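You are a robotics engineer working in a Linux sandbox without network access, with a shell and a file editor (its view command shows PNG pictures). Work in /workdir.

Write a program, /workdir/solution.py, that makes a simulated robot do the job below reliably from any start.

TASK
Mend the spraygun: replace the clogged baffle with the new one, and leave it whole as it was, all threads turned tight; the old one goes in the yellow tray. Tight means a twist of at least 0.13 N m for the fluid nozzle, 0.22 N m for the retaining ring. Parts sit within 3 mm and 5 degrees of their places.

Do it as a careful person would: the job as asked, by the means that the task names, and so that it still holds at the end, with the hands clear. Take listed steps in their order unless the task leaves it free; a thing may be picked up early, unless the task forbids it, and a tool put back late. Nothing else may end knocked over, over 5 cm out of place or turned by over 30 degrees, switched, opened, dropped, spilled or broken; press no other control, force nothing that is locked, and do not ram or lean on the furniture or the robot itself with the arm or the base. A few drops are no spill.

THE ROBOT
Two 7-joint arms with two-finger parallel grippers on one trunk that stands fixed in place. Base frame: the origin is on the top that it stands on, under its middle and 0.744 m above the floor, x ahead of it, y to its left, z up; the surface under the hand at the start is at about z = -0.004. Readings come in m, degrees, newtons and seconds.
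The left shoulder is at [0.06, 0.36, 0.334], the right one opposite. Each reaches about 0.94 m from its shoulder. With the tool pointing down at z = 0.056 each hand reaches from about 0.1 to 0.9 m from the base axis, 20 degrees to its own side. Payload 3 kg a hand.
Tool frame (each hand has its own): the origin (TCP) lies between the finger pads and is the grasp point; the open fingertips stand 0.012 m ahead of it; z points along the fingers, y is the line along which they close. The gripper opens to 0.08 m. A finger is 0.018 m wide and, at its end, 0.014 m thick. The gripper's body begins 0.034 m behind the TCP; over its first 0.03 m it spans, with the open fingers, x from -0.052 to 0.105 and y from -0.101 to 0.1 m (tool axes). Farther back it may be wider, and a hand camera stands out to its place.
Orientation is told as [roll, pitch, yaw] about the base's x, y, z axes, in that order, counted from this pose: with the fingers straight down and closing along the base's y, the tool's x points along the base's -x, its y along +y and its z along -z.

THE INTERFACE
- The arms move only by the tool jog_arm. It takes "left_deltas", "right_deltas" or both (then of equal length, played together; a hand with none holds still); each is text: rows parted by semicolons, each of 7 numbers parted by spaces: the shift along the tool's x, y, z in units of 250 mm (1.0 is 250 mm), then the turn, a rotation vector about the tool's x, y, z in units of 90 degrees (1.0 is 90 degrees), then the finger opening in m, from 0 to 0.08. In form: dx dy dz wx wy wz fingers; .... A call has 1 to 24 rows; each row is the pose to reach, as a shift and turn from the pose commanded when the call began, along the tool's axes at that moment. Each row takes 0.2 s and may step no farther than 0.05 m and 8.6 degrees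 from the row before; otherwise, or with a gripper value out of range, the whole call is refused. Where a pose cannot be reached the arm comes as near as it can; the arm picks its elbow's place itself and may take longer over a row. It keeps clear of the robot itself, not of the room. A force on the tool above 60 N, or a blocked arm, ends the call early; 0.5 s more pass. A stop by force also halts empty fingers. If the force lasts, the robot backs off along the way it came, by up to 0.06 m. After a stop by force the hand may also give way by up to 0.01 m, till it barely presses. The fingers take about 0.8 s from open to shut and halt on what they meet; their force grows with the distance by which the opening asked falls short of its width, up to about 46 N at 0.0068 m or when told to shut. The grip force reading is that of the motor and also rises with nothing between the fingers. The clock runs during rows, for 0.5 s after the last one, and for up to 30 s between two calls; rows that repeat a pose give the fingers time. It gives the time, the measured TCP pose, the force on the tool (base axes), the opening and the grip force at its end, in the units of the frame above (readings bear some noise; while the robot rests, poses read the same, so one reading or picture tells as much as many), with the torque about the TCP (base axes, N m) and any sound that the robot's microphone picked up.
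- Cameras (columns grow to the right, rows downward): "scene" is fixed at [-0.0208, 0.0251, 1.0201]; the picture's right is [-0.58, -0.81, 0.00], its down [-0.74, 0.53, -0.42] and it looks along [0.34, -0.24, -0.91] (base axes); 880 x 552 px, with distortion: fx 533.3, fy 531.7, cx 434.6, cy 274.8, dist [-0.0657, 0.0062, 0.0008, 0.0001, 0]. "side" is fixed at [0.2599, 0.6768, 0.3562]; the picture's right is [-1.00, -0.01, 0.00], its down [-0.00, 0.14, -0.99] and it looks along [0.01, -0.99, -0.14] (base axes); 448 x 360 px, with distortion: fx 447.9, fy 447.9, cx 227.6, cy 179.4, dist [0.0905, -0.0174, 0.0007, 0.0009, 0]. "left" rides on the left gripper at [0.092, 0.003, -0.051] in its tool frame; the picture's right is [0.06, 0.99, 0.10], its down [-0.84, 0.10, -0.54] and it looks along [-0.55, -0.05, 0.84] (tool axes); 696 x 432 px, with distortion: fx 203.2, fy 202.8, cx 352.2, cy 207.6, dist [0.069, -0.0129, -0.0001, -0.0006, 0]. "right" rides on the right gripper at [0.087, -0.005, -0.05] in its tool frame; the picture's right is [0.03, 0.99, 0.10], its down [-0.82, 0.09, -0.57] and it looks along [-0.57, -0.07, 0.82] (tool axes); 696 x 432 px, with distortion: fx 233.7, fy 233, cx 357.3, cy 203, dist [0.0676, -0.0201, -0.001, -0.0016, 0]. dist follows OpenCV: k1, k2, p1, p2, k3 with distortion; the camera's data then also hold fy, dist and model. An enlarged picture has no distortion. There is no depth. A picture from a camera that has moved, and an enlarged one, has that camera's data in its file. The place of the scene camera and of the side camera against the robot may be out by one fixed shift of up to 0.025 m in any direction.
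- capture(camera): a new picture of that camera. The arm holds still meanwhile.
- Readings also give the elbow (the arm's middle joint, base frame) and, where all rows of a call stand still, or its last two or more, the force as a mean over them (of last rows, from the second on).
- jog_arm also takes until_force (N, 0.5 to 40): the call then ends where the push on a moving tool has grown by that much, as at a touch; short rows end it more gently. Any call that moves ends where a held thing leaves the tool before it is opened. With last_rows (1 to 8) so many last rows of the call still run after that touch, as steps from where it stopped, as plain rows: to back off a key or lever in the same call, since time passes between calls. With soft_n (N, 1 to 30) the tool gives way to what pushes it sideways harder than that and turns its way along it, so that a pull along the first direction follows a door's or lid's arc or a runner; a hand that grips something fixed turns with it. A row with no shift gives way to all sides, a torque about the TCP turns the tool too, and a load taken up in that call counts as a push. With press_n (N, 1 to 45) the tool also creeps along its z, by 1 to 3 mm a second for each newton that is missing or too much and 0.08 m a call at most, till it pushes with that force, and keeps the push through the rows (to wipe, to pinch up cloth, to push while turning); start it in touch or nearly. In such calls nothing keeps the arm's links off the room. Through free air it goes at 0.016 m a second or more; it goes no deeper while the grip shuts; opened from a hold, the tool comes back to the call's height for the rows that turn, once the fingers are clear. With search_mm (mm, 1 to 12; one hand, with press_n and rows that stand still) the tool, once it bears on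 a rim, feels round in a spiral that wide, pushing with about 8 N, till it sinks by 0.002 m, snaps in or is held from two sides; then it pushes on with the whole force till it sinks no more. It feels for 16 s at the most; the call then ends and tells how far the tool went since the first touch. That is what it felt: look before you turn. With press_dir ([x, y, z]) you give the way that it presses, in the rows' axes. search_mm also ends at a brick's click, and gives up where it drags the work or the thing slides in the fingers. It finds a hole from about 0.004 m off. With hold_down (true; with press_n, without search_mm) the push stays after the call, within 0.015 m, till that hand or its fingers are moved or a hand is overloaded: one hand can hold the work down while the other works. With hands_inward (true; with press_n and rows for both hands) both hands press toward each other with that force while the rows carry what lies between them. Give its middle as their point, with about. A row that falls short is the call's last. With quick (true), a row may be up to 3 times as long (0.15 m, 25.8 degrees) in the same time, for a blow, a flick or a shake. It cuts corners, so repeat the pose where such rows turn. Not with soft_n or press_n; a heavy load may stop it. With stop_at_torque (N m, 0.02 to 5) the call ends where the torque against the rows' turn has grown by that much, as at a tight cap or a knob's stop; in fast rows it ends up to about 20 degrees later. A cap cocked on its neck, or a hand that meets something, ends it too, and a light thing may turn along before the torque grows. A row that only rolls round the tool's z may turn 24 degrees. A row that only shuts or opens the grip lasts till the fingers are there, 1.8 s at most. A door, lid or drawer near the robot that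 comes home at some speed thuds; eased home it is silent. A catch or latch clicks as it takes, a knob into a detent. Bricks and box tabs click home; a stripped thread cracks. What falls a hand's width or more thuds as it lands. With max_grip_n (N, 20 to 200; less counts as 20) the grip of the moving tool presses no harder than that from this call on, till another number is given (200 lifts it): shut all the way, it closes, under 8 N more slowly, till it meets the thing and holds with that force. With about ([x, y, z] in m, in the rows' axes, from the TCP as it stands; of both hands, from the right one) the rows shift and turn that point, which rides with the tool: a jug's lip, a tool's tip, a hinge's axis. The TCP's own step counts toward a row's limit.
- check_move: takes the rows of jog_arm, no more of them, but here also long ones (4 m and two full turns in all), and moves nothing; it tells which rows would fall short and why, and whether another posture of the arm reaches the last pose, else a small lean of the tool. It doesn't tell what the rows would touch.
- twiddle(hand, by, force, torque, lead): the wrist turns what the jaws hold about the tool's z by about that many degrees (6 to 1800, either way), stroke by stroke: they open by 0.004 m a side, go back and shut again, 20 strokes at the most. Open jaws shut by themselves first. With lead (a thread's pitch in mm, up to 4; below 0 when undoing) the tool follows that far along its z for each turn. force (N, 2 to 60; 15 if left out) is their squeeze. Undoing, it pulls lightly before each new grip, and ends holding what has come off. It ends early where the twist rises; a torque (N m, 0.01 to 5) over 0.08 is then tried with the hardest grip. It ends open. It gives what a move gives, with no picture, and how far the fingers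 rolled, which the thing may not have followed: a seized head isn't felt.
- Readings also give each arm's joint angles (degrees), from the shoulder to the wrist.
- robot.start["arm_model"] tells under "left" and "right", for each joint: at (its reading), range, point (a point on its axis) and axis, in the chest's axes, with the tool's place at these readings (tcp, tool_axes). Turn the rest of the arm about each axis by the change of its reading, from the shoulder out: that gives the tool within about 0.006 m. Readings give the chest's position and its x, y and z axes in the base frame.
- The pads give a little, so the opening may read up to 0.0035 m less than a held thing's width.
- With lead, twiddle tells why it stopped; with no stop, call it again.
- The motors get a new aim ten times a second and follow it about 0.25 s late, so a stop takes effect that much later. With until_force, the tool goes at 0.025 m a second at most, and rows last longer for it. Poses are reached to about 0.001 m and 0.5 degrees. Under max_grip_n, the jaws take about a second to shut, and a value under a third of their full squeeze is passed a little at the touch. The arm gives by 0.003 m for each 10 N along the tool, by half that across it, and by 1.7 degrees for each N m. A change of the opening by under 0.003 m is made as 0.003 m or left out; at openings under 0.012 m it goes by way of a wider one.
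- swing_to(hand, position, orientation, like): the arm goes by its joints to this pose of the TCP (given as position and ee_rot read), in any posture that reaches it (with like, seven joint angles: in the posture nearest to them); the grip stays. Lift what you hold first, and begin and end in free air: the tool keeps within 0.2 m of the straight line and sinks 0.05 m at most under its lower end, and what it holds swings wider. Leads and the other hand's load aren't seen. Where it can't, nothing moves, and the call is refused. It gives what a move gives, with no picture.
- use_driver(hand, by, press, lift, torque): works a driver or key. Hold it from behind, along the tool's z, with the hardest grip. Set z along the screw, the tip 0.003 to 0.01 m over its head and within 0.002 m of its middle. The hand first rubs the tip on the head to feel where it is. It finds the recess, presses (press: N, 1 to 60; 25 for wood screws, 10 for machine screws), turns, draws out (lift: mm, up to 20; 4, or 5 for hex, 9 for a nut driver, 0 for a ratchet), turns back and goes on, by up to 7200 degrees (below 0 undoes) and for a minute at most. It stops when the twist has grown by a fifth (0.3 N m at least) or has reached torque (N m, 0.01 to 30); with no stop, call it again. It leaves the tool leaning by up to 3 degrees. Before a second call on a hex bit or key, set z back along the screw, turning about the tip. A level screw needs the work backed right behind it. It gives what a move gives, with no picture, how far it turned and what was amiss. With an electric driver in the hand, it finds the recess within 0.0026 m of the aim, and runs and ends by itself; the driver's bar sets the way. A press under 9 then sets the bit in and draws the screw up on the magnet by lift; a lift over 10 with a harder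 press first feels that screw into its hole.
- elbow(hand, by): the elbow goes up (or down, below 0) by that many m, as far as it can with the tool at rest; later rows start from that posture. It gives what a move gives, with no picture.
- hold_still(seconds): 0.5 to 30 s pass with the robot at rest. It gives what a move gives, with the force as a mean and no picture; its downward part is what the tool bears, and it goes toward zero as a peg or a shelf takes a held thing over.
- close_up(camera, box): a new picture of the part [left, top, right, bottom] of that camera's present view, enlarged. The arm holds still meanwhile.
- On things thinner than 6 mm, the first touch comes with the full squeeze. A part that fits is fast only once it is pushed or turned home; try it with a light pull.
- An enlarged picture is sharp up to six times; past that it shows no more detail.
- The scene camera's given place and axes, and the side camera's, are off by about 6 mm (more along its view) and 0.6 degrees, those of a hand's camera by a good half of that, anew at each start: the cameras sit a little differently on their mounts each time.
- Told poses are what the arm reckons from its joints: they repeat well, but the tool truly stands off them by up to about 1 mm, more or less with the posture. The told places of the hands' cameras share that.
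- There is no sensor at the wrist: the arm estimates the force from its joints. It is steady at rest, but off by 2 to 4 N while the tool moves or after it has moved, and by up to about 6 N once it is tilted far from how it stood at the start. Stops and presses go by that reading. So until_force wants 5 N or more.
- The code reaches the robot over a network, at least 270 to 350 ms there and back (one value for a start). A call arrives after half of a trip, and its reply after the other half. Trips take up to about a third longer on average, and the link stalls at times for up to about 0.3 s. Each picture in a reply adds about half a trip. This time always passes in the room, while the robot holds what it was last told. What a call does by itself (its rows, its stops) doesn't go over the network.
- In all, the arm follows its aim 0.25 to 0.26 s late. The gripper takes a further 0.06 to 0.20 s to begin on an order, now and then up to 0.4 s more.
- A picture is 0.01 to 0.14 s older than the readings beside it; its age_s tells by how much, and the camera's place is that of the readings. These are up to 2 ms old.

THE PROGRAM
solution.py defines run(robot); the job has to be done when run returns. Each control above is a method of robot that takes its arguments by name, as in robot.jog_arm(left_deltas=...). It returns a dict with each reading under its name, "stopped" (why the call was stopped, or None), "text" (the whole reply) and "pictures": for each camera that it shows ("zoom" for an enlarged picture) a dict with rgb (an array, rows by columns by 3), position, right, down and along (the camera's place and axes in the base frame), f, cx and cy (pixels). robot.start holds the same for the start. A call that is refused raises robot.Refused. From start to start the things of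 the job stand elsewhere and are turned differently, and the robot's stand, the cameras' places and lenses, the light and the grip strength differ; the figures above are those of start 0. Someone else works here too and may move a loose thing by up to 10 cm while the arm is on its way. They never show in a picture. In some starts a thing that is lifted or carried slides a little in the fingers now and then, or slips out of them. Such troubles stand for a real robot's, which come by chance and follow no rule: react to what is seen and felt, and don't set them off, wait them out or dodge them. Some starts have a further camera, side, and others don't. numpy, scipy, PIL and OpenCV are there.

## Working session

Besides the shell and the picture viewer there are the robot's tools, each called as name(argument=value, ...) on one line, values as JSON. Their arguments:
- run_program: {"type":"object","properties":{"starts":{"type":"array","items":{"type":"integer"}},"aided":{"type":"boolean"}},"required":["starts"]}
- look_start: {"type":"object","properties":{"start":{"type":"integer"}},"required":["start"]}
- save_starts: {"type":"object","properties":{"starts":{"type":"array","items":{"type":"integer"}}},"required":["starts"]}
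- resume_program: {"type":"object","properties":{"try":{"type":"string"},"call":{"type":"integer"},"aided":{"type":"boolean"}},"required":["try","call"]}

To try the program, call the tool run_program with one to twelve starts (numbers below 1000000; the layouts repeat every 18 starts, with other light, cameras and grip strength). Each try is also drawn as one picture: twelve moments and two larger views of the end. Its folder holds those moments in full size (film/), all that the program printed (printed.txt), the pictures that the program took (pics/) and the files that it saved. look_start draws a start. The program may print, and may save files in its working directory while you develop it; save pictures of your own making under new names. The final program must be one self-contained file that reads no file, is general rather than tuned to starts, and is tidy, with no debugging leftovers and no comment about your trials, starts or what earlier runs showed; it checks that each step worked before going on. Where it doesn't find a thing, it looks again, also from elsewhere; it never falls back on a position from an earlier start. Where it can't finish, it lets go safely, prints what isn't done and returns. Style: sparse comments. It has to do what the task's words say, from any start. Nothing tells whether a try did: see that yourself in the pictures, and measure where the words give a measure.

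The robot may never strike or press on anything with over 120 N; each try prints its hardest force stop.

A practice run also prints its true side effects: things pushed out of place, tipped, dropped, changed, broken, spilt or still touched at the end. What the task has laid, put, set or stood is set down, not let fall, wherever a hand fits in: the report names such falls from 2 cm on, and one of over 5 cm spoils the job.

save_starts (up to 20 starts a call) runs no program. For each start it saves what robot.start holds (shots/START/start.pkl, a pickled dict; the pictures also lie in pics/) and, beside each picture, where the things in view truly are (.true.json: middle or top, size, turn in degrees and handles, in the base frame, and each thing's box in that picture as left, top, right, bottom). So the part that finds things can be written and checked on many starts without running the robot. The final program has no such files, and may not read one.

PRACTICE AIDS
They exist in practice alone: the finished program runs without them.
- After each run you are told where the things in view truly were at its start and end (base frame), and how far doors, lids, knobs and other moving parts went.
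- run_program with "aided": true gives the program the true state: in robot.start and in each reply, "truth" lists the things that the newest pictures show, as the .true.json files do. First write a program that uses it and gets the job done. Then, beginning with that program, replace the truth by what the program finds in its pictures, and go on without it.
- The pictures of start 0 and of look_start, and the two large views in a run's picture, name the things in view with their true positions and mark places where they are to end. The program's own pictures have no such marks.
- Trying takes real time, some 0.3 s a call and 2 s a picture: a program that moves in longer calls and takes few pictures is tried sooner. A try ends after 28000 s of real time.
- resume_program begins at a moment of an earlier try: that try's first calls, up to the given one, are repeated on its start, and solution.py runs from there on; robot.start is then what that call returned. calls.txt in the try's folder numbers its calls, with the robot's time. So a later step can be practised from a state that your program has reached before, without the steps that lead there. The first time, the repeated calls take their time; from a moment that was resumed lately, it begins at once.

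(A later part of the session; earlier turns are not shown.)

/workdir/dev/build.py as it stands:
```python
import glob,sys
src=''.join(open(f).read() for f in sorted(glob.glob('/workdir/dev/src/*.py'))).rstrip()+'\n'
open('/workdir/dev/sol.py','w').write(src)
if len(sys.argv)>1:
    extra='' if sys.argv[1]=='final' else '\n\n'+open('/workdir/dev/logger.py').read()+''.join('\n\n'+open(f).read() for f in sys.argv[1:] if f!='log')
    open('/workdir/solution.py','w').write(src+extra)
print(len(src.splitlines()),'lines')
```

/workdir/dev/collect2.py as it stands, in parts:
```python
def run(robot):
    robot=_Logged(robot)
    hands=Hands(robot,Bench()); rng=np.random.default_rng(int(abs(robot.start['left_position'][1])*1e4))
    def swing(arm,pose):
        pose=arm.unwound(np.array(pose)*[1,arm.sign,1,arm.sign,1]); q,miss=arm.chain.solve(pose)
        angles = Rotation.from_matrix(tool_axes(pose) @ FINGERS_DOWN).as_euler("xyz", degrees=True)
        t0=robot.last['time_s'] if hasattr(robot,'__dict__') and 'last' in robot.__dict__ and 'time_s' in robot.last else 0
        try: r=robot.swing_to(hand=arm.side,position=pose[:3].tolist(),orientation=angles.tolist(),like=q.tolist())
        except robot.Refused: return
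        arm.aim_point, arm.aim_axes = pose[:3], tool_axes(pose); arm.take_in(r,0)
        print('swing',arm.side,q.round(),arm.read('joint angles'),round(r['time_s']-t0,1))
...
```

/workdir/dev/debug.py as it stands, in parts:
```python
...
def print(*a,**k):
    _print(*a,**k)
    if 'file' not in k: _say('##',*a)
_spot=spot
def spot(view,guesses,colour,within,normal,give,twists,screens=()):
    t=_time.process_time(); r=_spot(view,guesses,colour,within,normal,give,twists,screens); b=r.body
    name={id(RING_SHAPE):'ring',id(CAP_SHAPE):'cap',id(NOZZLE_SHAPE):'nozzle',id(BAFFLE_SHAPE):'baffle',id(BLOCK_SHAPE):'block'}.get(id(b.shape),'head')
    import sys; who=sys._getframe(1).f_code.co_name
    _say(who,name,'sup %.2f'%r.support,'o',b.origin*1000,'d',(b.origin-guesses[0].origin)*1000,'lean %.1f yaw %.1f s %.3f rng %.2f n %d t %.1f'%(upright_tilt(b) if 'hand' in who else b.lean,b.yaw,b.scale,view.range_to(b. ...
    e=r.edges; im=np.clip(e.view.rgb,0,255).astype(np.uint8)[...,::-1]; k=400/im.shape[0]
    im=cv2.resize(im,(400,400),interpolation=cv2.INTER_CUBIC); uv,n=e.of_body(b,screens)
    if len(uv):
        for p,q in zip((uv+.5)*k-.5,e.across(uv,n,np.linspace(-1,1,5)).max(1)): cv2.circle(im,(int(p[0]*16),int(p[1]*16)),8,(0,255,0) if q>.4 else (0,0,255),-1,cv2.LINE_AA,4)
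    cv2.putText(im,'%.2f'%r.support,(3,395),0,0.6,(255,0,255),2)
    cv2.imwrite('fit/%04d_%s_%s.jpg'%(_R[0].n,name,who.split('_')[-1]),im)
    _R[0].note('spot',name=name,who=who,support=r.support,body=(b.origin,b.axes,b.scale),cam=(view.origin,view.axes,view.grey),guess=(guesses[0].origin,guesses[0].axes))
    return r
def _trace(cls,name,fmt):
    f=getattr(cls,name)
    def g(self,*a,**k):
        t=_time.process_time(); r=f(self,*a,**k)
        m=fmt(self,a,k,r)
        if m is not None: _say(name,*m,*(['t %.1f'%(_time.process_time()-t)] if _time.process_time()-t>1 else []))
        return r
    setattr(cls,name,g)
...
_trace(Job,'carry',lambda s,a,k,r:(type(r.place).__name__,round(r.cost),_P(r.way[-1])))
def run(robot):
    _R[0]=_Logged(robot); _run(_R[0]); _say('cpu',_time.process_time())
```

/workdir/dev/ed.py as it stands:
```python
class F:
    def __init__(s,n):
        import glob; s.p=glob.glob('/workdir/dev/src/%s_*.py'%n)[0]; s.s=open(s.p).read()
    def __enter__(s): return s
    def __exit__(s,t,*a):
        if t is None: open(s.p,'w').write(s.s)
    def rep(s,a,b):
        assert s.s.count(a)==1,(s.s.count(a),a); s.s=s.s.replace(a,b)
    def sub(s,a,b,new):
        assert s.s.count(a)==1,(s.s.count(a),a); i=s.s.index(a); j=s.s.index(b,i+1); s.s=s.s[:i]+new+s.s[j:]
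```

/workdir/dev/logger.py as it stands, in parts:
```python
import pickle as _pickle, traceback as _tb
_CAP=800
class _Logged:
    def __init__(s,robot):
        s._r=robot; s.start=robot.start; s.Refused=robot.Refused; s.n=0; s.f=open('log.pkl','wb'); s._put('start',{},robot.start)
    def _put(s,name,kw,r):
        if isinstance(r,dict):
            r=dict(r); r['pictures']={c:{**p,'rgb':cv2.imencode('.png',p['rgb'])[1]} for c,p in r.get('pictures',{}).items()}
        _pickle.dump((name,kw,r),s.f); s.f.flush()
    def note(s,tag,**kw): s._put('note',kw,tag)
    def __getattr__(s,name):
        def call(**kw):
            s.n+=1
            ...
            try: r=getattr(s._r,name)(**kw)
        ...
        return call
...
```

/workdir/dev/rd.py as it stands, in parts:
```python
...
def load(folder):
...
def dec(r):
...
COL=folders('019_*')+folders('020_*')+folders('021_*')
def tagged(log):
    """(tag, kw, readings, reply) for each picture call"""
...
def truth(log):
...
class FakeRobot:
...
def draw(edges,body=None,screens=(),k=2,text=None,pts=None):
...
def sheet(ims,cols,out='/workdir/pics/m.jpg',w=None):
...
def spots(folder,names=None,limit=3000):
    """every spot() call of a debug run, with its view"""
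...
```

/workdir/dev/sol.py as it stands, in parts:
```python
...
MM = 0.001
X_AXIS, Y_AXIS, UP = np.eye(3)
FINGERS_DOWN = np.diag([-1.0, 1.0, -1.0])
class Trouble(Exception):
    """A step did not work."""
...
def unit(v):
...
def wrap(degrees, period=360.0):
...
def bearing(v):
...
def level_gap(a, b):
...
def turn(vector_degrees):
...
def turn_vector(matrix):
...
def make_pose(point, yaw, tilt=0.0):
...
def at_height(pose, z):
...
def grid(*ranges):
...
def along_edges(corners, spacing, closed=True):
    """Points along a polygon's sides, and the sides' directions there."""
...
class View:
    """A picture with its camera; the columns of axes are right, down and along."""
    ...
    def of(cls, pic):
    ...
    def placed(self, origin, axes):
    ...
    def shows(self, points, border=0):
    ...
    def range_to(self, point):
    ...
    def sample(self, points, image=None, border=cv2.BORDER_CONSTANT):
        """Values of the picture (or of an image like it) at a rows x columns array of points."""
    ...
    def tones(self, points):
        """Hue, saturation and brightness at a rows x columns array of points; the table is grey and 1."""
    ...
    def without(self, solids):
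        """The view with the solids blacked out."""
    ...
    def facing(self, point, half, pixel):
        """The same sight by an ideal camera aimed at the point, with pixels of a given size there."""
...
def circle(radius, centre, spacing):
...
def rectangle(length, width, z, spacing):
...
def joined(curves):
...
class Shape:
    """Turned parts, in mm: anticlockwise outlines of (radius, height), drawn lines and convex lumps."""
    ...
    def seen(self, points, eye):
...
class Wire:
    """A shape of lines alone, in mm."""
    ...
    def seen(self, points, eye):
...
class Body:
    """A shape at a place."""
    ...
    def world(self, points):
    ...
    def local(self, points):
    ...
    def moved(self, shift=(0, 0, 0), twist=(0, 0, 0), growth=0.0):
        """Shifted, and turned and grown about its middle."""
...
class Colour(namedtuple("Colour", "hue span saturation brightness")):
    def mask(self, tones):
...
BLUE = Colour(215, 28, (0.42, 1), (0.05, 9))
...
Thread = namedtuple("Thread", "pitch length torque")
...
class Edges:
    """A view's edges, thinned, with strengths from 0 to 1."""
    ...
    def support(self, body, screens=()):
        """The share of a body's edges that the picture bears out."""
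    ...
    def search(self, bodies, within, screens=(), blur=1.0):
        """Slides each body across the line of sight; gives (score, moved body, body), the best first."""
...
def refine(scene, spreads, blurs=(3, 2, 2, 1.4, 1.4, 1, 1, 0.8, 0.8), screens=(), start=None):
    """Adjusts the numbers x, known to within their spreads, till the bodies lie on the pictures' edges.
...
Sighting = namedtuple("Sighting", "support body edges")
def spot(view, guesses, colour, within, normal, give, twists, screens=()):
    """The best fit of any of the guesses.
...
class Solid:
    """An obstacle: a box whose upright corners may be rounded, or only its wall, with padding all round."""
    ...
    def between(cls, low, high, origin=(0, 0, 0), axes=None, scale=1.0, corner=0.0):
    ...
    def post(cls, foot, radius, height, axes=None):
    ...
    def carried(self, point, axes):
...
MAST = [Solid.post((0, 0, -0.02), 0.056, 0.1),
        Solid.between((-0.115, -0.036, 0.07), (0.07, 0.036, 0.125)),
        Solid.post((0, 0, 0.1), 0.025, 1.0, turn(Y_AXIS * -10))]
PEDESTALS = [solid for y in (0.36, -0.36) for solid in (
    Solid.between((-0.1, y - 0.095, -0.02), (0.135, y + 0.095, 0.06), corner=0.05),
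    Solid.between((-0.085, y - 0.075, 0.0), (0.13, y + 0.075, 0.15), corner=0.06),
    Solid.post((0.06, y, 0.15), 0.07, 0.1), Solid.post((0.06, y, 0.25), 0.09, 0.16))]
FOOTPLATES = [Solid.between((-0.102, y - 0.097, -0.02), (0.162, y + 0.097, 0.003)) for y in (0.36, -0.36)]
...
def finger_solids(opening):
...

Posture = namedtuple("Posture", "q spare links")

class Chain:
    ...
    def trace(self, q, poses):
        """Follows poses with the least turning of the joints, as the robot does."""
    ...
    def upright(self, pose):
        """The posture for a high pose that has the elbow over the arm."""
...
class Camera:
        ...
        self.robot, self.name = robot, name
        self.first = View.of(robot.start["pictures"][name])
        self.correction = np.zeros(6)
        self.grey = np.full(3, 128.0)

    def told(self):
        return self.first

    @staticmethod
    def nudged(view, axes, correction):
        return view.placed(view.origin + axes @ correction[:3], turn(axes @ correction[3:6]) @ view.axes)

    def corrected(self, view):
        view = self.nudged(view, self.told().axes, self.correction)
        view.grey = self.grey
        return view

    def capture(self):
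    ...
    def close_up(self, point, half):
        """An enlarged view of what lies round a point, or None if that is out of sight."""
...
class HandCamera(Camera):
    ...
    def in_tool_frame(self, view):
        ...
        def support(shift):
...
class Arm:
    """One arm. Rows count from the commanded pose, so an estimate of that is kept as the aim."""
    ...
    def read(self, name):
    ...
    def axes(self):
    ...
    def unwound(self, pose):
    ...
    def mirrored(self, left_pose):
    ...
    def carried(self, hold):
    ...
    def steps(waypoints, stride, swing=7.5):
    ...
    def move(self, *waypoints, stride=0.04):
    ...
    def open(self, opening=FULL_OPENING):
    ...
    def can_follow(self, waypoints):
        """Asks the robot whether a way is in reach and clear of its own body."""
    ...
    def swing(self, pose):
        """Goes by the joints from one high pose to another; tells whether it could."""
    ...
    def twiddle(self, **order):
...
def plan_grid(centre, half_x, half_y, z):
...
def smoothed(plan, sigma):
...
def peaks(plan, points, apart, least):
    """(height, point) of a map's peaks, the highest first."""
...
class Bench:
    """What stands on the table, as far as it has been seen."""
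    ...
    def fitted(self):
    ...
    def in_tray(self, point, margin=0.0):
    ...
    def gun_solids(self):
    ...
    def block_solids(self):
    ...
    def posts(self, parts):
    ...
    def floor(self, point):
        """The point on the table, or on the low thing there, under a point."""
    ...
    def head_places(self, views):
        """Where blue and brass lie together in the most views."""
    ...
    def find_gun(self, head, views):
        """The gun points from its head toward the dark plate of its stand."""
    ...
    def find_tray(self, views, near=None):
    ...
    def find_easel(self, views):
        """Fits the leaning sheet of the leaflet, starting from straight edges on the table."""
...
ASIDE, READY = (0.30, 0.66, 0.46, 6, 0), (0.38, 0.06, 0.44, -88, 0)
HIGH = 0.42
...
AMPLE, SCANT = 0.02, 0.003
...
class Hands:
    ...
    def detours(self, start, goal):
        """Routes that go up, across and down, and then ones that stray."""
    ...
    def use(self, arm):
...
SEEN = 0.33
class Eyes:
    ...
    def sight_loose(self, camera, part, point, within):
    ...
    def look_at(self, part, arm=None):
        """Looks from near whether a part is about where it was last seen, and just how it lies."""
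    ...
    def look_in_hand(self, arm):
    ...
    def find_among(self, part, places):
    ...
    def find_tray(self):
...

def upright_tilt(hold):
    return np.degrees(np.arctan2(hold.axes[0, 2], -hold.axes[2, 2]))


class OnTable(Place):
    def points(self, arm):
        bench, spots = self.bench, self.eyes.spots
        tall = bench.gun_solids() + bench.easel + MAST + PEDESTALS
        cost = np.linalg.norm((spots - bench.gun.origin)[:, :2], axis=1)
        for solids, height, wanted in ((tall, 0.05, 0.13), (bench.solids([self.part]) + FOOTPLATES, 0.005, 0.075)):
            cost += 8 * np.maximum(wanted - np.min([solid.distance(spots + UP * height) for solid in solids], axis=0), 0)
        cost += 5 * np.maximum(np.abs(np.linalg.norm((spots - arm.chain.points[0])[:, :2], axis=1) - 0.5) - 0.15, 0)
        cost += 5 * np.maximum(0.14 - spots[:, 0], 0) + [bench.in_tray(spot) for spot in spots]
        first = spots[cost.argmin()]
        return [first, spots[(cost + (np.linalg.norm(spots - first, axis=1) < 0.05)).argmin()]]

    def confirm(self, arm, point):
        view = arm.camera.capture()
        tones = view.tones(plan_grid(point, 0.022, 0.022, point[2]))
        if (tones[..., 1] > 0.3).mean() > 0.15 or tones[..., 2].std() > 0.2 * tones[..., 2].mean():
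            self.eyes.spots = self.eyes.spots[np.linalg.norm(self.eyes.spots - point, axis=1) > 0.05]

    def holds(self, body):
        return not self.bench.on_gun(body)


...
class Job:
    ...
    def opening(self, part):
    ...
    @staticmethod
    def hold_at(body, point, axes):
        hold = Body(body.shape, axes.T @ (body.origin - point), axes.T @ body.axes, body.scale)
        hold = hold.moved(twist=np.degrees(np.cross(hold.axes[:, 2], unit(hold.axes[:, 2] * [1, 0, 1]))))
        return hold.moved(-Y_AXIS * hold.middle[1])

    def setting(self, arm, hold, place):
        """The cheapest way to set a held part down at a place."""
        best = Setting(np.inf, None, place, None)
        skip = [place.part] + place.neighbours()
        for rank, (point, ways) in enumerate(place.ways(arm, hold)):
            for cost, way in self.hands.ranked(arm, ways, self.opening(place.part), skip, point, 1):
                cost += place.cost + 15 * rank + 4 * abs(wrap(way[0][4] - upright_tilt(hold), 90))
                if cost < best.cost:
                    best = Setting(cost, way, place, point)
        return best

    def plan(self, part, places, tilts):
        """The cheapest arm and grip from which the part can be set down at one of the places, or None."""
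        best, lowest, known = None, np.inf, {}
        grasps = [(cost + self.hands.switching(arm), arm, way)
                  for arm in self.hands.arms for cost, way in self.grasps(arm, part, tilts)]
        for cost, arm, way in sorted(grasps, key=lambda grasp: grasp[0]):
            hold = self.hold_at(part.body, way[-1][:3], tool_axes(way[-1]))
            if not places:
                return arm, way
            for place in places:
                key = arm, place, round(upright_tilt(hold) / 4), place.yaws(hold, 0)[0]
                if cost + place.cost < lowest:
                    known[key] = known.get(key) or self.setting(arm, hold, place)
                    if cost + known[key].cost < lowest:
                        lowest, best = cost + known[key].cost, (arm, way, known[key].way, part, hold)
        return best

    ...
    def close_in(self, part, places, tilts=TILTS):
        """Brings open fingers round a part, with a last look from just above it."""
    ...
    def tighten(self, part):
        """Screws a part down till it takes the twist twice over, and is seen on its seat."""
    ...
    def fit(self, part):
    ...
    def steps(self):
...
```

```bash
cd /workdir/dev && cp -r src src_v2 && python3 - <<'E'
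from ed import F
with F('b') as f:
    f.sub('NOZZLE_SHAPE =','CAP_SHAPE =','''NOZZLE_SHAPE = Shape([[(0, 0.2), (2.6, 0.2), (3.6, 1.2), (3.6, 8.7), (9.27, 8.7), (9.27, 11), (8.4, 11), (8.4, 21),
                       (6.3, 21), (1.1, 28.8), (0, 28.8)]])
''')
    f.sub('BLOCK_SHAPE =','PAD_SHAPES =','''BLOCK_SHAPE = Wire([along_edges(side * np.array(line), 2, closed=False) for side in (-1, 1) for line in (
    [(-22.5, 16.6, 0), (22.5, 16.6, 0)], [(25.75, -13.5, 0), (25.75, 13.5, 0)])]
    + [circle(4.7, 0 * UP, 0.7), circle(2.9, (19.1, 0, 1.1), 2), circle(2.9, (-19.1, 0, 1.1), 2)])
''')
    f.sub('def rectangle(','def joined(','')
    f.rep('''    def resting(self, point, scale):''','''    def seen_as(self, body):
        """Takes a new sighting; of the turns that look alike, the one nearest to the last is meant."""
        spin = turn_vector(body.axes.T @ self.body.axes)[2]
        self.body = body.moved(twist=body.axes[:, 2] * (spin - wrap(spin, self.period or 1)))

    def resting(self, point, scale):''')
with F('d') as f:
    f.rep('''        return self.unwound(make_pose(self.aim_point, bearing(axes[:, 1]) - 90, tilt))
''','''        wound = bearing(self.point - self.chain.points[0]) + self.sign * self.joints[6]
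        return make_pose(self.aim_point, wound + wrap(bearing(axes[:, 1]) - 90 - wound), tilt)
''')
    f.rep('''    @property
    def width(self):''','''    @property
    def joints(self):
        return self.read("joint angles")

    @property
    def width(self):''')
with F('e') as f:
    f.rep('''        self.easel = []
''','''        self.easel, self.tins = [], []
''')
    f.rep('''thread=Thread(1.25, 4.5, 0.38))''','''thread=Thread(1.25, 4.5, 0.36))''')
    f.rep('''thread=Thread(1.0, 2.7, 0.22))''','''thread=Thread(1.0, 2.7, 0.2))''')
    f.rep('''        return ((self.gun_solids() if self.gun else []) + self.block_solids() + self.easel + [self.tray] * bool(self.tray)
                + self.posts(part for part in self.parts if part not in skip))
''','''        return ((self.gun_solids() if self.gun else []) + self.block_solids() + self.easel + self.tins
                + [self.tray] * bool(self.tray) + self.posts(part for part in self.parts if part not in skip))
''')
    f.rep('''        tall = self.easel[:1] + self.gun_solids()[1:] + self.posts(self.fitted()) + MAST + PEDESTALS
''','''        tall = self.easel[:1] + self.tins + self.gun_solids()[1:] + self.posts(self.fitted()) + MAST + PEDESTALS
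''')
    f.rep('''    def free_spots(self, views):''','''    def find_tins(self, views):
        """A tin shows as a big patch of blue in most views."""
        points = plan_grid(self.gun.origin, 0.7, 0.7, self.table + 0.07)
        plans = [smoothed(BLUE.mask(view.without(self.easel[:1] + MAST + FOOTPLATES).tones(points)), 0.045)
                 for view in views]
        self.dbg = peaks(np.median(plans, axis=0), points, 0.1, 0.02)
        self.tins = [Solid.post(self.floor(point), 0.08, 0.14)
                     for _, point in peaks(np.median(plans, axis=0), points, 0.1, 0.08)
                     if level_gap(point, self.gun.origin) > 0.3]

    def free_spots(self, views):''')
E
cd .. && python3 dev/build.py && cat > dev/t_survey.py <<'E'
import sys,time; sys.path.insert(0,'/workdir/dev')
from rd import *; from sol import *
np.set_printoptions(precision=2,suppress=True,linewidth=220)
G=grid(np.arange(.1,.45,.01),np.arange(-.3,.3,.01),[0.])[None]
def setup(f):
    log=load(f); T=truth(log); tg=tagged(log)
    tz=T['baffle']['foot_top_z'][0]; s=(T['retaining ring']['foot_top_z'][1]-tz)/.154
    views=[]
    for tag,tk,rd,kw,r in tg[:3]:
        v=View.of(dec(r)['pictures'][kw['camera']]); v.grey=np.median(v.sample(G)[0][v.shows(G[0])],0); a=kw['camera']!='scene' and Arm(FakeRobot(log),kw['camera'],rd)
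        if a: v=v.without([q.carried(a.point,a.axes) for q in finger_solids(.08)+[Solid.between((-0.02, -0.1, -0.1), (0.02, 0.1, -0.036))]])
        views.append(v)
    B=Bench()
    head=Body(B.head.shape,[*T['air cap']['centre'][:2],tz+.137*s],turn(UP*T['air cap']['yaw']),s)
    hp=B.head_places(views)
    sp=[p for h,p,i in hp if i==0 and level_gap(p,head.origin)<.06]
    if sp: views[0]=views[0].placed(views[0].origin+(head.origin-sp[0])*[1,1,0],views[0].axes)
    B.table,B.scale=tz,s; B.head.body=head
    B.find_gun(head,views); B.find_easel(views)
    return B,views,T,log
if __name__=='__main__':
    ims=[]
    for f in [c for c in COL if len(sys.argv)<2 or c[-2:] in sys.argv]:
        B,views,T,log=setup(f)
        B.find_tins(views)
        print(f[-2:],[(round(float(h),2),B.gun.local(p)[:2].round()*B.scale/1000) for h,p in B.dbg[:4]])
E
python3 dev/t_survey.py
```

```text
1953 lines
36 [(0.18, array([-0.36,  0.39])), (0.05, array([-0.02,  0.01]))]
37 [(0.03, array([ 0.02, -0.04]))]
38 [(0.25, array([-0.32,  0.37])), (0.06, array([-0.02,  0.02]))]
39 [(0.24, array([-0.41,  0.38])), (0.05, array([0.03, 0.01]))]
40 [(0.22, array([-0.44,  0.4 ])), (0.06, array([-0.01,  0.02]))]
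41 [(0.06, array([-0.01, -0.01]))]
42 [(0.05, array([-0.02,  0.03]))]
43 [(0.24, array([-0.41,  0.34])), (0.06, array([-0.03,  0.01]))]
44 [(0.24, array([-0.42,  0.43])), (0.05, array([-0.03,  0.01]))]
45 [(0.07, array([ 0.01, -0.02]))]
46 []
47 [(0.06, array([0.  , 0.01]))]
48 [(0.06, array([-0.02,  0.  ])), (0.04, array([-0.33,  0.35]))]
49 [(0.06, array([ 0.01, -0.04]))]
50 [(0.14, array([-0.39,  0.35])), (0.06, array([-0.04,  0.01]))]
51 [(0.21, array([-0.36,  0.41])), (0.06, array([0.02, 0.  ]))]
52 [(0.22, array([-0.44,  0.38])), (0.07, array([-0.03,  0.01]))]
53 [(0.22, array([-0.45,  0.38])), (0.07, array([-0.04,  0.01]))]
```

```bash
cd /workdir && cat > /tmp/t.py <<'E'
import sys; sys.path.insert(0,'/workdir/dev')
from t_survey import *
ims=[]
for f in [c for c in COL if c[-2:] in '37 41 42 45 46 47 48 49'.split()]:
    B,views,T,log=setup(f); p=B.gun.origin+B.gun.axes@[-.39,.38,0]; p[2]=B.table+.07; print(f[-2:],p)
    P=plan_grid(p,.2,.2,p[2])
    ims.append(np.vstack([v.sample(P)[...,::-1] for v in views]))
sheet(ims,8)
E
python3 /tmp/t.py
```

```text
37 [0.17 0.59 0.07]
41 [0.66 0.33 0.07]
42 [ 0.12 -0.57  0.06]
45 [0.59 0.47 0.06]
46 [-0.33 -0.45  0.06]
47 [ 0.01 -0.57  0.06]
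48 [0.18 0.52 0.07]
49 [0.16 0.52 0.07]
```

View /workdir/pics/m.jpg

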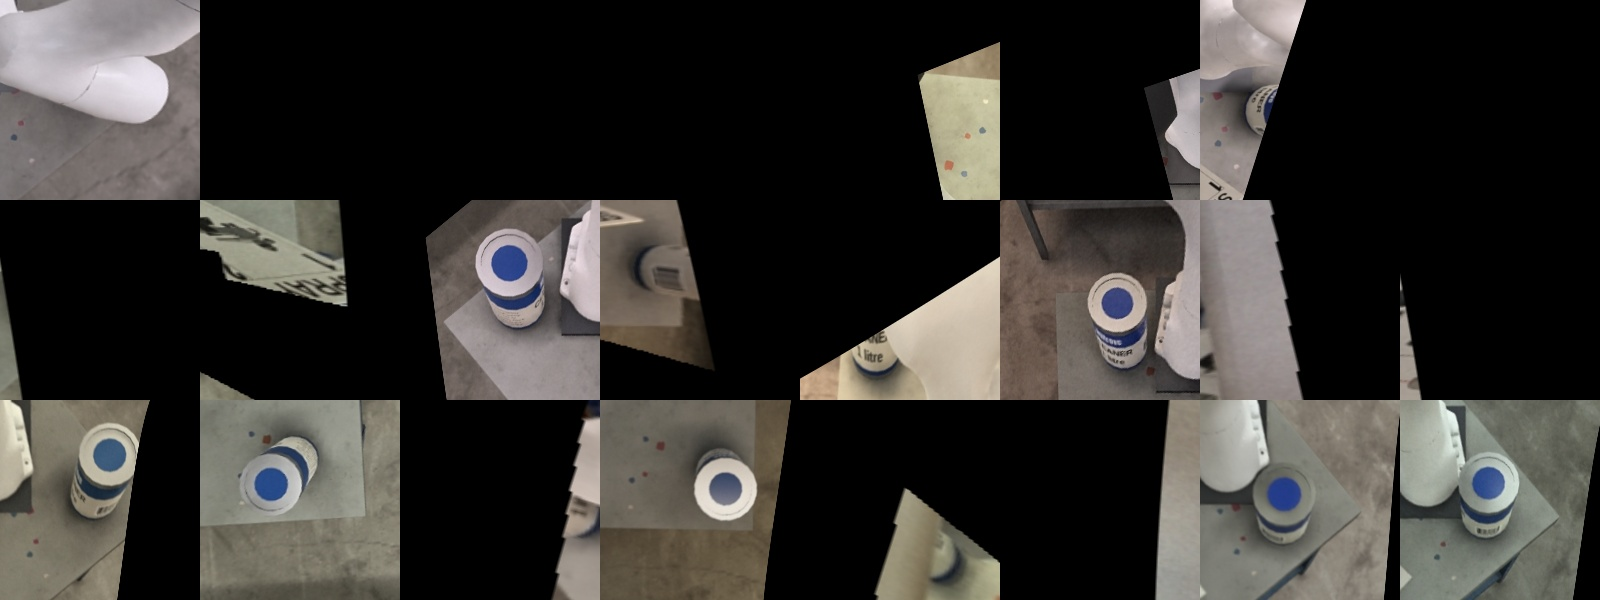

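```bash
cd /workdir/dev && python3 - <<'E'
from ed import F
with F('e') as f:
    f.sub('    def find_tins(','    def free_spots(','''    def find_tins(self, views):
        """A tin shows as a big patch of blue."""
        points = plan_grid(self.gun.origin, 0.7, 0.7, self.table + 0.09)
        plans = [smoothed(BLUE.mask(view.without(self.easel[:1] + MAST + FOOTPLATES).tones(points)), 0.045)
                 for view in views]
        self.dbg = peaks(np.max(plans, axis=0), points, 0.1, 0.05)
        self.tins = [Solid.post(self.floor(point), 0.075, 0.14)
                     for _, point in peaks(np.max(plans, axis=0), points, 0.1, 0.1)
                     if level_gap(point, self.gun.origin) > 0.35]

''')
    f.rep('''        return points[bare > min(0.5, 0.7 * bare.max())]''','''        bare *= np.linalg.norm((points - self.gun.origin)[:, :2], axis=1) < 0.3
        return points[bare >= min(0.5, 0.7 * bare.max())]''')
    f.rep('''                taken = any(np.linalg.norm(point - other) < 0.018 for other in known)
''','''                taken = (any(np.linalg.norm(point - other) < 0.018 for other in known)
                         or part is self.block and self.in_tray(point, -0.025))
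''')
with F('f') as f:
    f.sub('    def detours(','    def use(self','''    def lack(self, arm, q, start, route, way, opening, solids, hold):
        """How much clearance a route lacks, and the joint angles at its end."""
        poses = np.array([start] + arm.steps([start, *route], 0.022, 12))
        covered = np.r_[0, np.cumsum(np.linalg.norm(np.diff(poses[:, :3], axis=0), axis=1))]
        postures = arm.chain.trace(q, [*poses, *way[1:]])
        slack = self.slack(arm, postures, solids)
        lack = 5 * max(0, -slack[-len(way):].min())
        for room in (self.room(arm, poses, opening, solids, hold), slack[:len(poses)]):
            ramps = np.minimum(room[0] + 0.04 * covered, max(room[-1], SCANT) + 0.04 * (covered[-1] - covered))
            lack += np.maximum(np.minimum(ramps, AMPLE) - SCANT - room, 0).sum()
        return lack, postures[len(poses) - 1].q

    def routes(self, arm, q, start, way, opening, load=None, hold=None):
        """Clear routes to the start of a way, each with the joint angles there.

        Routes that go up, across and down are tried first; then the least bad one is varied.
        """
        solids, goal = self.bench.solids([load]), way[0]
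        low = max(start[2], goal[2])
        plain = [np.array([at_height(pose, z) for pose in (start, (start + goal) / 2, goal)] + [goal])
                 for z in [low] + [z for z in (0.13, 0.24, 0.3, 0.37) if z > low + 0.02]]
        plain.append(np.linspace(start, goal, 5)[1:])
        best, least = None, np.inf
        for _ in range(120):
            if plain:
                route = plain.pop(0)
            else:
                route = best.copy()
                change = self.random.normal(0, self.random.uniform(0.3, 1.5), 5) * [0.05, 0.05, 0.05, 25, 8]
                route[:3] += np.outer(self.random.uniform(-0.5, 1, 3).clip(0), change)
                route[:3, 2] = np.minimum(route[:3, 2], max(low, HIGH))
            lack, end = self.lack(arm, q, start, route, way, opening, solids, hold)
            if not lack:
                yield list(route), end
            elif lack < least or best is None:
                best, least = route, lack
            if best is None and not plain:
                return

    def travel(self, arm, way, onward=None, part=None, hold=None):
        """Goes to the start of a way if the robot can follow it, and can then carry the part along the way onward."""
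        self.use(arm)
        failing = way
        routes = self.routes(arm, arm.joints, arm.pose, way, arm.width, arm.load, arm.load and arm.load.hold)
        for route, q in islice(routes, 2):
            if arm.can_follow(route + way[1:]):
                failing = onward
                if not onward or any(arm.can_follow(route + more + onward[1:]) for more, _ in
                                     islice(self.routes(arm, q, way[0], onward, part.width * MM, part, hold), 2)):
                    arm.move(*route, stride=0.025 if arm.load else 0.04)
                    return True
        self.failures.append((arm, failing[-1]))
        return False

    def send(self, arm, left_pose):
        """Takes an arm to a high pose given for the left one, or to its mirror image."""
        pose = arm.mirrored(left_pose)
        if arm.point[2] < HIGH and not any(self.travel(arm, [arm.mirrored(READY)]) for _ in range(4)):
            raise Trouble(f"the {arm.side} arm found no way up")
        return np.abs(arm.joints - arm.chain.upright(pose).q).max() < 8 or arm.swing(pose)

''')
with F('g') as f:
    f.rep('''        bench.find_tray(views)
        self.spots''','''        bench.find_tins(views[1:])
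        bench.find_tray(views)
        self.spots''')
    f.rep('''                                      if level_gap(place[1], bench.gun.origin) < 0.35 and not bench.in_tray(place[1])][:4])''','''                                      if level_gap(place[1], bench.gun.origin) < 0.35][:4])''')
    f.rep('''            part.body = seen.body
        return seen.support > SEEN''','''            part.seen_as(seen.body)
        return seen.support > SEEN''')
    f.rep('seen = self.sight_loose(self.cameras[i], part, point, 0.018)','seen = self.sight_loose(self.cameras[i], part, point, 0.026)')
    f.rep('''        return [yaw, yaw + 180]''','''        return [yaw]''')
    f.sub('    def tighten(','    def fit(self','''    def tighten(self, part):
        """Screws a part down till it takes the twist twice over, and is seen on its seat."""
        arm, way = self.close_in(part, [], (0,))
        thread, seat = part.thread, self.bench.seat(part, arm.gun)
        home, stops = arm.point[2] + seat.origin[2] - part.body.origin[2], 0
        for _ in range(7):
            turns = 0 if stops else (arm.point[2] - home) / MM / thread.pitch
            if turns > 0:
                order = dict(by=min(round(360 * turns) + 120, 900), force=25, lead=thread.pitch)
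            else:
                order = dict(by=60 if stops else 240, force=45, lead=0.2)
            rolled, stopped = arm.twiddle(torque=thread.torque, **order)
            stops = stops * (rolled < 30) + ("torque" in stopped)
            if stops == 2:
                break
        arm.open(self.opening(part))
        arm.move(at_height(arm.pose, way[0][2]), stride=0.012)
        if not (self.eyes.look_at(part, arm) and part.body.origin[2] < seat.origin[2] + 1.0 * MM):
            raise Trouble(f"the {part.name} did not screw down to its seat")
        if not stops:
            print(f"the {part.name} is seated and as tight as the fingers can turn it")

''')
    f.s=f.s.replace('except Trouble as','except self.troubles as')
    f.rep('''        self.robot, self.bench = robot, Bench()
''','''        self.troubles = (Trouble, robot.Refused)
        self.bench = Bench()
''')
    f.rep('except (Trouble, robot.Refused) as trouble','except job.troubles as trouble')
E
cd .. && python3 dev/build.py && python3 dev/t_survey.py; sed -i 's/B.find_tins(views)/B.find_tins(views[1:])/' dev/t_survey.py
```

```text
1973 lines
36 [(0.2, array([-0.37,  0.4 ])), (0.14, array([ 0.06, -0.02])), (0.13, array([0.07, 0.69]))]
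37 [(0.24, array([-0.43,  0.34])), (0.08, array([ 0.04, -0.08]))]
38 [(0.29, array([-0.32,  0.36])), (0.12, array([ 0.06, -0.02]))]
39 [(0.36, array([-0.39,  0.35])), (0.15, array([-0.07, -0.02])), (0.14, array([ 0.06, -0.02]))]
40 [(0.24, array([-0.44,  0.41])), (0.14, array([-0.05,  0.01]))]
41 [(0.24, array([-0.35,  0.33])), (0.15, array([ 0.07, -0.02])), (0.08, array([0. , 0.7]))]
42 [(0.28, array([-0.34,  0.4 ])), (0.21, array([-0.09,  0.36])), (0.18, array([ 0.09, -0.02])), (0.14, array([-0.04,  0.06]))]
43 [(0.26, array([-0.43,  0.33])), (0.17, array([ 0.08, -0.03])), (0.15, array([-0.07, -0.01]))]
44 [(0.24, array([-0.42,  0.42])), (0.18, array([ 0.11, -0.02])), (0.12, array([-0.06, -0.02]))]
45 [(0.14, array([ 0.05, -0.03]))]
46 [(0.06, array([0.01, 0.01]))]
47 [(0.24, array([-0.39,  0.65])), (0.21, array([-0.35,  0.34])), (0.13, array([-0.07,  0.  ]))]
48 [(0.22, array([-0.36,  0.36])), (0.12, array([-0.05,  0.01]))]
49 [(0.23, array([-0.38,  0.35])), (0.17, array([ 0.03, -0.08])), (0.12, array([-0.09,  0.02])), (0.06, array([0.41, 0.5 ]))]
50 [(0.26, array([-0.33,  0.34])), (0.18, array([-0.08, -0.01])), (0.16, array([ 0.08, -0.02]))]
51 [(0.24, array([-0.37,  0.41])), (0.17, array([-0.07, -0.03])), (0.17, array([ 0.05, -0.04]))]
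52 [(0.23, array([-0.45,  0.37])), (0.15, array([ 0.06, -0.01]))]
53 [(0.31, array([-0.37,  0.34])), (0.15, array([ 0.06, -0.03]))]
```

```bash
cd /workdir && python3 dev/t_survey.py 36 42 47; cd dev; python3 - <<'E'
from ed import F
with F('e') as f:
    f.rep('''        self.dbg = peaks(np.max(plans, axis=0), points, 0.1, 0.05)
''','')
with F('g') as f:
    f.sub('    def look_in_hand(','    def find_among(','''    def look_in_hand(self, arm):
        """Sees how the load sits in the fingers, between which it can only slide and pitch."""
        part = arm.load
        view = arm.camera.in_tool_frame(arm.camera.close_up(arm.carried(part.hold).middle, part.hold.reach + 0.01))
        ray, fingers = unit(part.hold.middle - view.origin), finger_solids(arm.width)
        guesses = [part.hold.moved(ray * depth * MM, Y_AXIS * pitch)
                   for depth in (0, -4, 4) for pitch in (0, -8, 8, -16, 16, -28, 28)]
        slid = spot(view, guesses, part.colour, 0.01, ray, 0.002, (1, 8, 3), fingers).body
        kept, slid = (spot(view, [squared_up(hold)], part.colour, 0.001, Y_AXIS, 0.1 * MM, (0.3, 4, 1), fingers)
                      for hold in (part.hold, slid))
        seen = slid if slid.support > kept.support + 0.03 else kept
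        if seen.support > 0.8 * SEEN:
            part.hold = seen.body

''')
E
```

```text
36 [(0.2, array([-0.37,  0.4 ])), (0.14, array([ 0.06, -0.02])), (0.13, array([0.07, 0.69]))]
42 [(0.28, array([-0.34,  0.4 ])), (0.21, array([-0.09,  0.36])), (0.18, array([ 0.09, -0.02])), (0.14, array([-0.04,  0.06]))]
47 [(0.24, array([-0.39,  0.65])), (0.21, array([-0.35,  0.34])), (0.13, array([-0.07,  0.  ]))]
```

```bash
cd /workdir/dev; python3 - <<'E'
from ed import F
with F('c') as f:
    i=f.s.index('def spot(')
    f.s=f.s[:i]+'''def polish(view, rough, colour, normal, give, twists, screens=()):
    """Fits a body that may slide within a plane, leave it by about give, turn by about the twists, and spin."""
    pixel = max(rough.reach / 120, 0.2 * MM, view.range_to(rough.middle) / 1800)
    near, frame = view.facing(rough.middle, 1.25 * rough.reach, pixel), np.linalg.svd([normal])[2]
    edges = Edges(near)

    def adjusted(x):
        return rough.moved(x[:3] @ frame, x[3:6] + x[6] * rough.axes[:, 2])

    body = adjusted(refine(lambda x: [(edges, near, adjusted(x))], [give, 0.005, 0.005, *twists, 10], screens=screens))
    skin = body.world(body.shape.skin[body.shape.seen(body.shape.skin, body.local(view.origin))])
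    coloured = colour.mask(near.tones(skin[None])).mean()
    return Sighting(edges.support(body, screens) * min(1.0, 0.3 + 2.5 * coloured), body, edges)


def spot(view, guesses, colour, within, normal, give, twists, screens=()):
    """The best fit of any of the guesses, within some distance of them."""
    middle, reach = guesses[0].middle, guesses[0].reach
    apart = max(np.linalg.norm(guess.middle - middle) for guess in guesses)
    pixel = max(reach / 55, 0.35 * MM, view.range_to(middle) / 1800)
    coarse = Edges(view.facing(middle, 1.3 * reach + within + apart, pixel))
    sightings = [Sighting(0.0, guesses[0], coarse)]
    for _, body, guess in coarse.search(guesses, within, screens)[:4]:
        ray = unit(body.middle - view.origin)
        body = body.moved(ray * ((guess.middle - body.middle) @ normal) / (ray @ normal))
        sightings.append(polish(view, body, colour, normal, give, twists, screens))
    return max(sightings, key=lambda sighting: sighting.support)


'''
with F('g') as f:
    f.rep('''        kept, slid = (spot(view, [squared_up(hold)], part.colour, 0.001, Y_AXIS, 0.1 * MM, (0.3, 4, 1), fingers)
                      for hold in (part.hold, slid))''','''        kept, slid = (polish(view, squared_up(hold), part.colour, Y_AXIS, 0.1 * MM, (0.3, 4, 1), fingers)
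                      for hold in (part.hold, slid))''')
    f.sub('''    @staticmethod
    def hold_at(''','    def setting(','')
    f.s=f.s.replace('self.hold_at(','hold_at(')
    f.sub('def upright_tilt(','class OnTable','')
with F('d') as f:
    f.rep('''Posture = namedtuple''','''def squared_up(hold):
    """A body in the tool's frame, as the jaws centre it."""
    hold = hold.moved(twist=np.degrees(np.cross(hold.axes[:, 2], unit(hold.axes[:, 2] * [1, 0, 1]))))
    return hold.moved(-Y_AXIS * hold.middle[1])


def hold_at(body, point, axes):
    return squared_up(Body(body.shape, axes.T @ (body.origin - point), axes.T @ body.axes, body.scale))


def upright_tilt(hold):
    return np.degrees(np.arctan2(hold.axes[0, 2], -hold.axes[2, 2]))


Posture = namedtuple''')
E
python3 - <<'E'
s=open('/workdir/dev/debug.py').read()
s=s.replace("def run(robot):","_trace(Eyes,'look_in_hand',lambda s,a,k,r:('=> o',a[0].load.hold.origin*1000,'lean %.1f'%upright_tilt(a[0].load.hold)))\ndef run(robot):")
open('/workdir/dev/debug.py','w').write(s)
E
cd ..; python3 dev/build.py dev/debug.py; cat > dev/t_hand.py <<'E'
import sys; sys.path.insert(0,'/workdir/dev')
from rd import *; from sol import *
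np.set_printoptions(precision=1,suppress=True,linewidth=220)
B=Bench(); P={'ring':B.ring,'cap':B.cap,'nozzle':B.nozzle,'baffle':B.new}
ims=[]
for f in sys.argv[1:]:
  for s in spots(f):
    if s['who']!='look_in_hand': continue
    part=P[s['name']]; hold=Body(part.shape,*s['guess'],s['body'][2]); view=s['view']
    col=part.colour if s['name']!='baffle' else Colour(0,180,(0,1),(0,9))
    ray, fingers = unit(hold.middle - view.origin), finger_solids(s['width'])
    guesses = [hold.moved(ray * depth * MM, Y_AXIS * pitch) for depth in (0, -4, 4) for pitch in (0, -8, 8, -16, 16, -28, 28)]
    slid = spot(view, guesses, col, 0.01, ray, 0.002, (1, 8, 3), fingers).body
    R=[polish(view, squared_up(h), col, Y_AXIS, 0.1 * MM, (0.3, 4, 1), fingers) for h in (hold, slid)]
    print(s['n'],s['name'],hold.origin*1000,round(upright_tilt(hold),1),*['| %.2f %s %.1f'%(r.support,r.body.origin*1000,upright_tilt(r.body)) for r in R],end=' ')
    rd=s['rd']; c=s['camera']; A=Rotation.from_euler('xyz',rd[c+'_ee_rot'],degrees=True).as_matrix()@FINGERS_DOWN
    for t in rd.get('truth') or []:
        if 'centre' in t and np.linalg.norm(np.subtract(t['centre'],rd[c+'_position']))<.025: print('T',t['name'],t['tilt'],[(A.T@np.subtract(t['centre'],rd[c+'_position'])-r.body.middle)*1000 for r in R],end='')
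    print()
    ims+=[draw(R[0].edges,R[0].body,fingers,text=str(s['n']))]
sheet(ims,6,w=300)
E
python3 dev/t_hand.py runs/025_start39
```

```text
1981 lines
87 ring [ 0.1 -0.  23.4] 0.0 | 0.57 [ 0.3  0.1 23.8] -0.1 | 0.57 [ 0.3  0.  23.8] -0.1 T retaining ring 1 [array([-0.5, -0.1,  0.6]), array([-0.5, -0.1,  0.6])]
91 ring [ 0.4  0.1 23.8] -0.1 | 0.54 [ 0.5 -0.2 23.1] -0.1 | 0.54 [ 0.5 -0.2 23.1] -0.1 T retaining ring 1 [array([-0.7, -0.3,  1.2]), array([-0.7, -0.3,  1.1])]
113 cap [-3.   0.  18.1] 9.9 | 0.64 [-3.4 -0.1 19. ] 10.1 | 0.64 [-3.4 -0.1 19. ] 10.1 T air cap 0 [array([ 0.2, -0.3,  0.9]), array([ 0.2, -0.3,  0.9])]
150 nozzle [-0.2  0.  23.9] -0.2 | 0.50 [-0.1  0.  24.8] -0.4 | 0.48 [-0.1  0.  24.8] -0.4 T fluid nozzle 1 [array([0.4, 0.3, 1.3]), array([0.4, 0.3, 1.3])]
155 nozzle [-2.4 -0.1 26.7] -0.4 | 0.42 [-1.2 -0.1 26.7] -2.6 | 0.43 [-1.  -0.1 26.5] -2.4 T fluid nozzle 1 [array([ 2.2, -0.1, -0.6]), array([ 1.9, -0.1, -0.4])]
180 baffle [ 6.1 -0.  14.6] -25.8 | 0.71 [ 4.2 -0.  15.4] -26.1 | 0.73 [ 4.3 -0.  15.4] -26.2 T clogged baffle 0 [array([ 1.7, -0.1, -0. ]), array([ 1.6, -0.1, -0. ])]
184 baffle [ 9.5  0.5 12. ] -29.1 | 0.60 [ 9.2 -0.  12.6] -28.8 | 0.67 [ 3.5 -0.  16.3] -25.9 T clogged baffle 3 [array([-2.6, -0.3,  3.6]), array([ 2.9, -0.3,  0.1])]
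206 baffle [-2.  -0.  15.7] 10.9 | 0.38 [-6.  -0.1 18.7] 12.7 | 0.34 [-4.6 -0.1 17.8] 10.5 T baffle 0 [array([ 4.4, -0.6, -1. ]), array([ 3.1, -0.6, -0.1])]
209 baffle [-3.3 -0.7 17.2] 9.6 | 0.54 [-2.8 -0.1 16.1] 9.7 | 0.53 [-2.8 -0.1 16.1] 9.8 T baffle 1 [array([ 1.5, -0.2,  0.2]), array([ 1.5, -0.2,  0.2])]
234 nozzle [ 0.2 -0.  23.9] -0.2 | 0.60 [ 0.7  0.  23.9] 0.1 | 0.60 [ 0.7  0.  23.9] 0.1 T fluid nozzle 0 [array([ 0.3, -0.2,  1.4]), array([ 0.3, -0.2,  1.4])]
237 nozzle [-1.1 -0.  25.6] -1.5 | 0.50 [ 0.3  0.  24.3] 0.2 | 0.51 [ 0.3  0.  24.2] 0.3 T fluid nozzle 2 [array([0.6, 0.4, 1. ]), array([0.5, 0.4, 1.1])]
277 cap [-13.1  -0.    8.9] 70.1 | 0.63 [-13.3  -0.1   7.6] 70.3 | 0.62 [-13.3  -0.1   7.6] 70.3 T air cap 96 [array([ 0. , -0.2,  1.1]), array([ 0. , -0.2,  1.1])]
290 cap [-13.3  -0.1   7.7] 70.2 | 0.70 [-13.   -0.    7.8] 70.1 | 0.70 [-13.   -0.    7.8] 70.1 T air cap 24 [array([0.6, 0.5, 0.7]), array([0.6, 0.5, 0.7])]
315 cap [ 2.1  0.  18.2] -10.2 | 0.62 [ 2.   0.1 18.3] -10.0 | 0.63 [ 2.   0.1 18.3] -9.9 T air cap 1 [array([-0.5,  0.2,  0.9]), array([-0.5,  0.2,  0.9])]
318 cap [ 2.   0.3 18.4] -10.0 | 0.60 [ 2.   0.1 17.7] -9.9 | 0.60 [ 1.9  0.1 17.7] -9.8 T air cap 0 [array([0.2, 0.4, 1.2]), array([0.2, 0.4, 1.2])]
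342 ring [ 0.  -0.  23.5] 0.5 | 0.58 [ 0.9  0.1 23.1] -0.4 | 0.58 [ 0.9  0.1 23.1] -0.4 T retaining ring 0 [array([-0.3,  0.2,  1.6]), array([-0.3,  0.2,  1.6])]
345 ring [ 0.9  0.2 23.1] -0.4 | 0.59 [ 0.8 -0.1 23.3] -0.3 | 0.59 [ 0.8 -0.1 23.4] -0.3 T retaining ring 1 [array([-0.6, -0. ,  1. ]), array([-0.6, -0. ,  1. ])]
```

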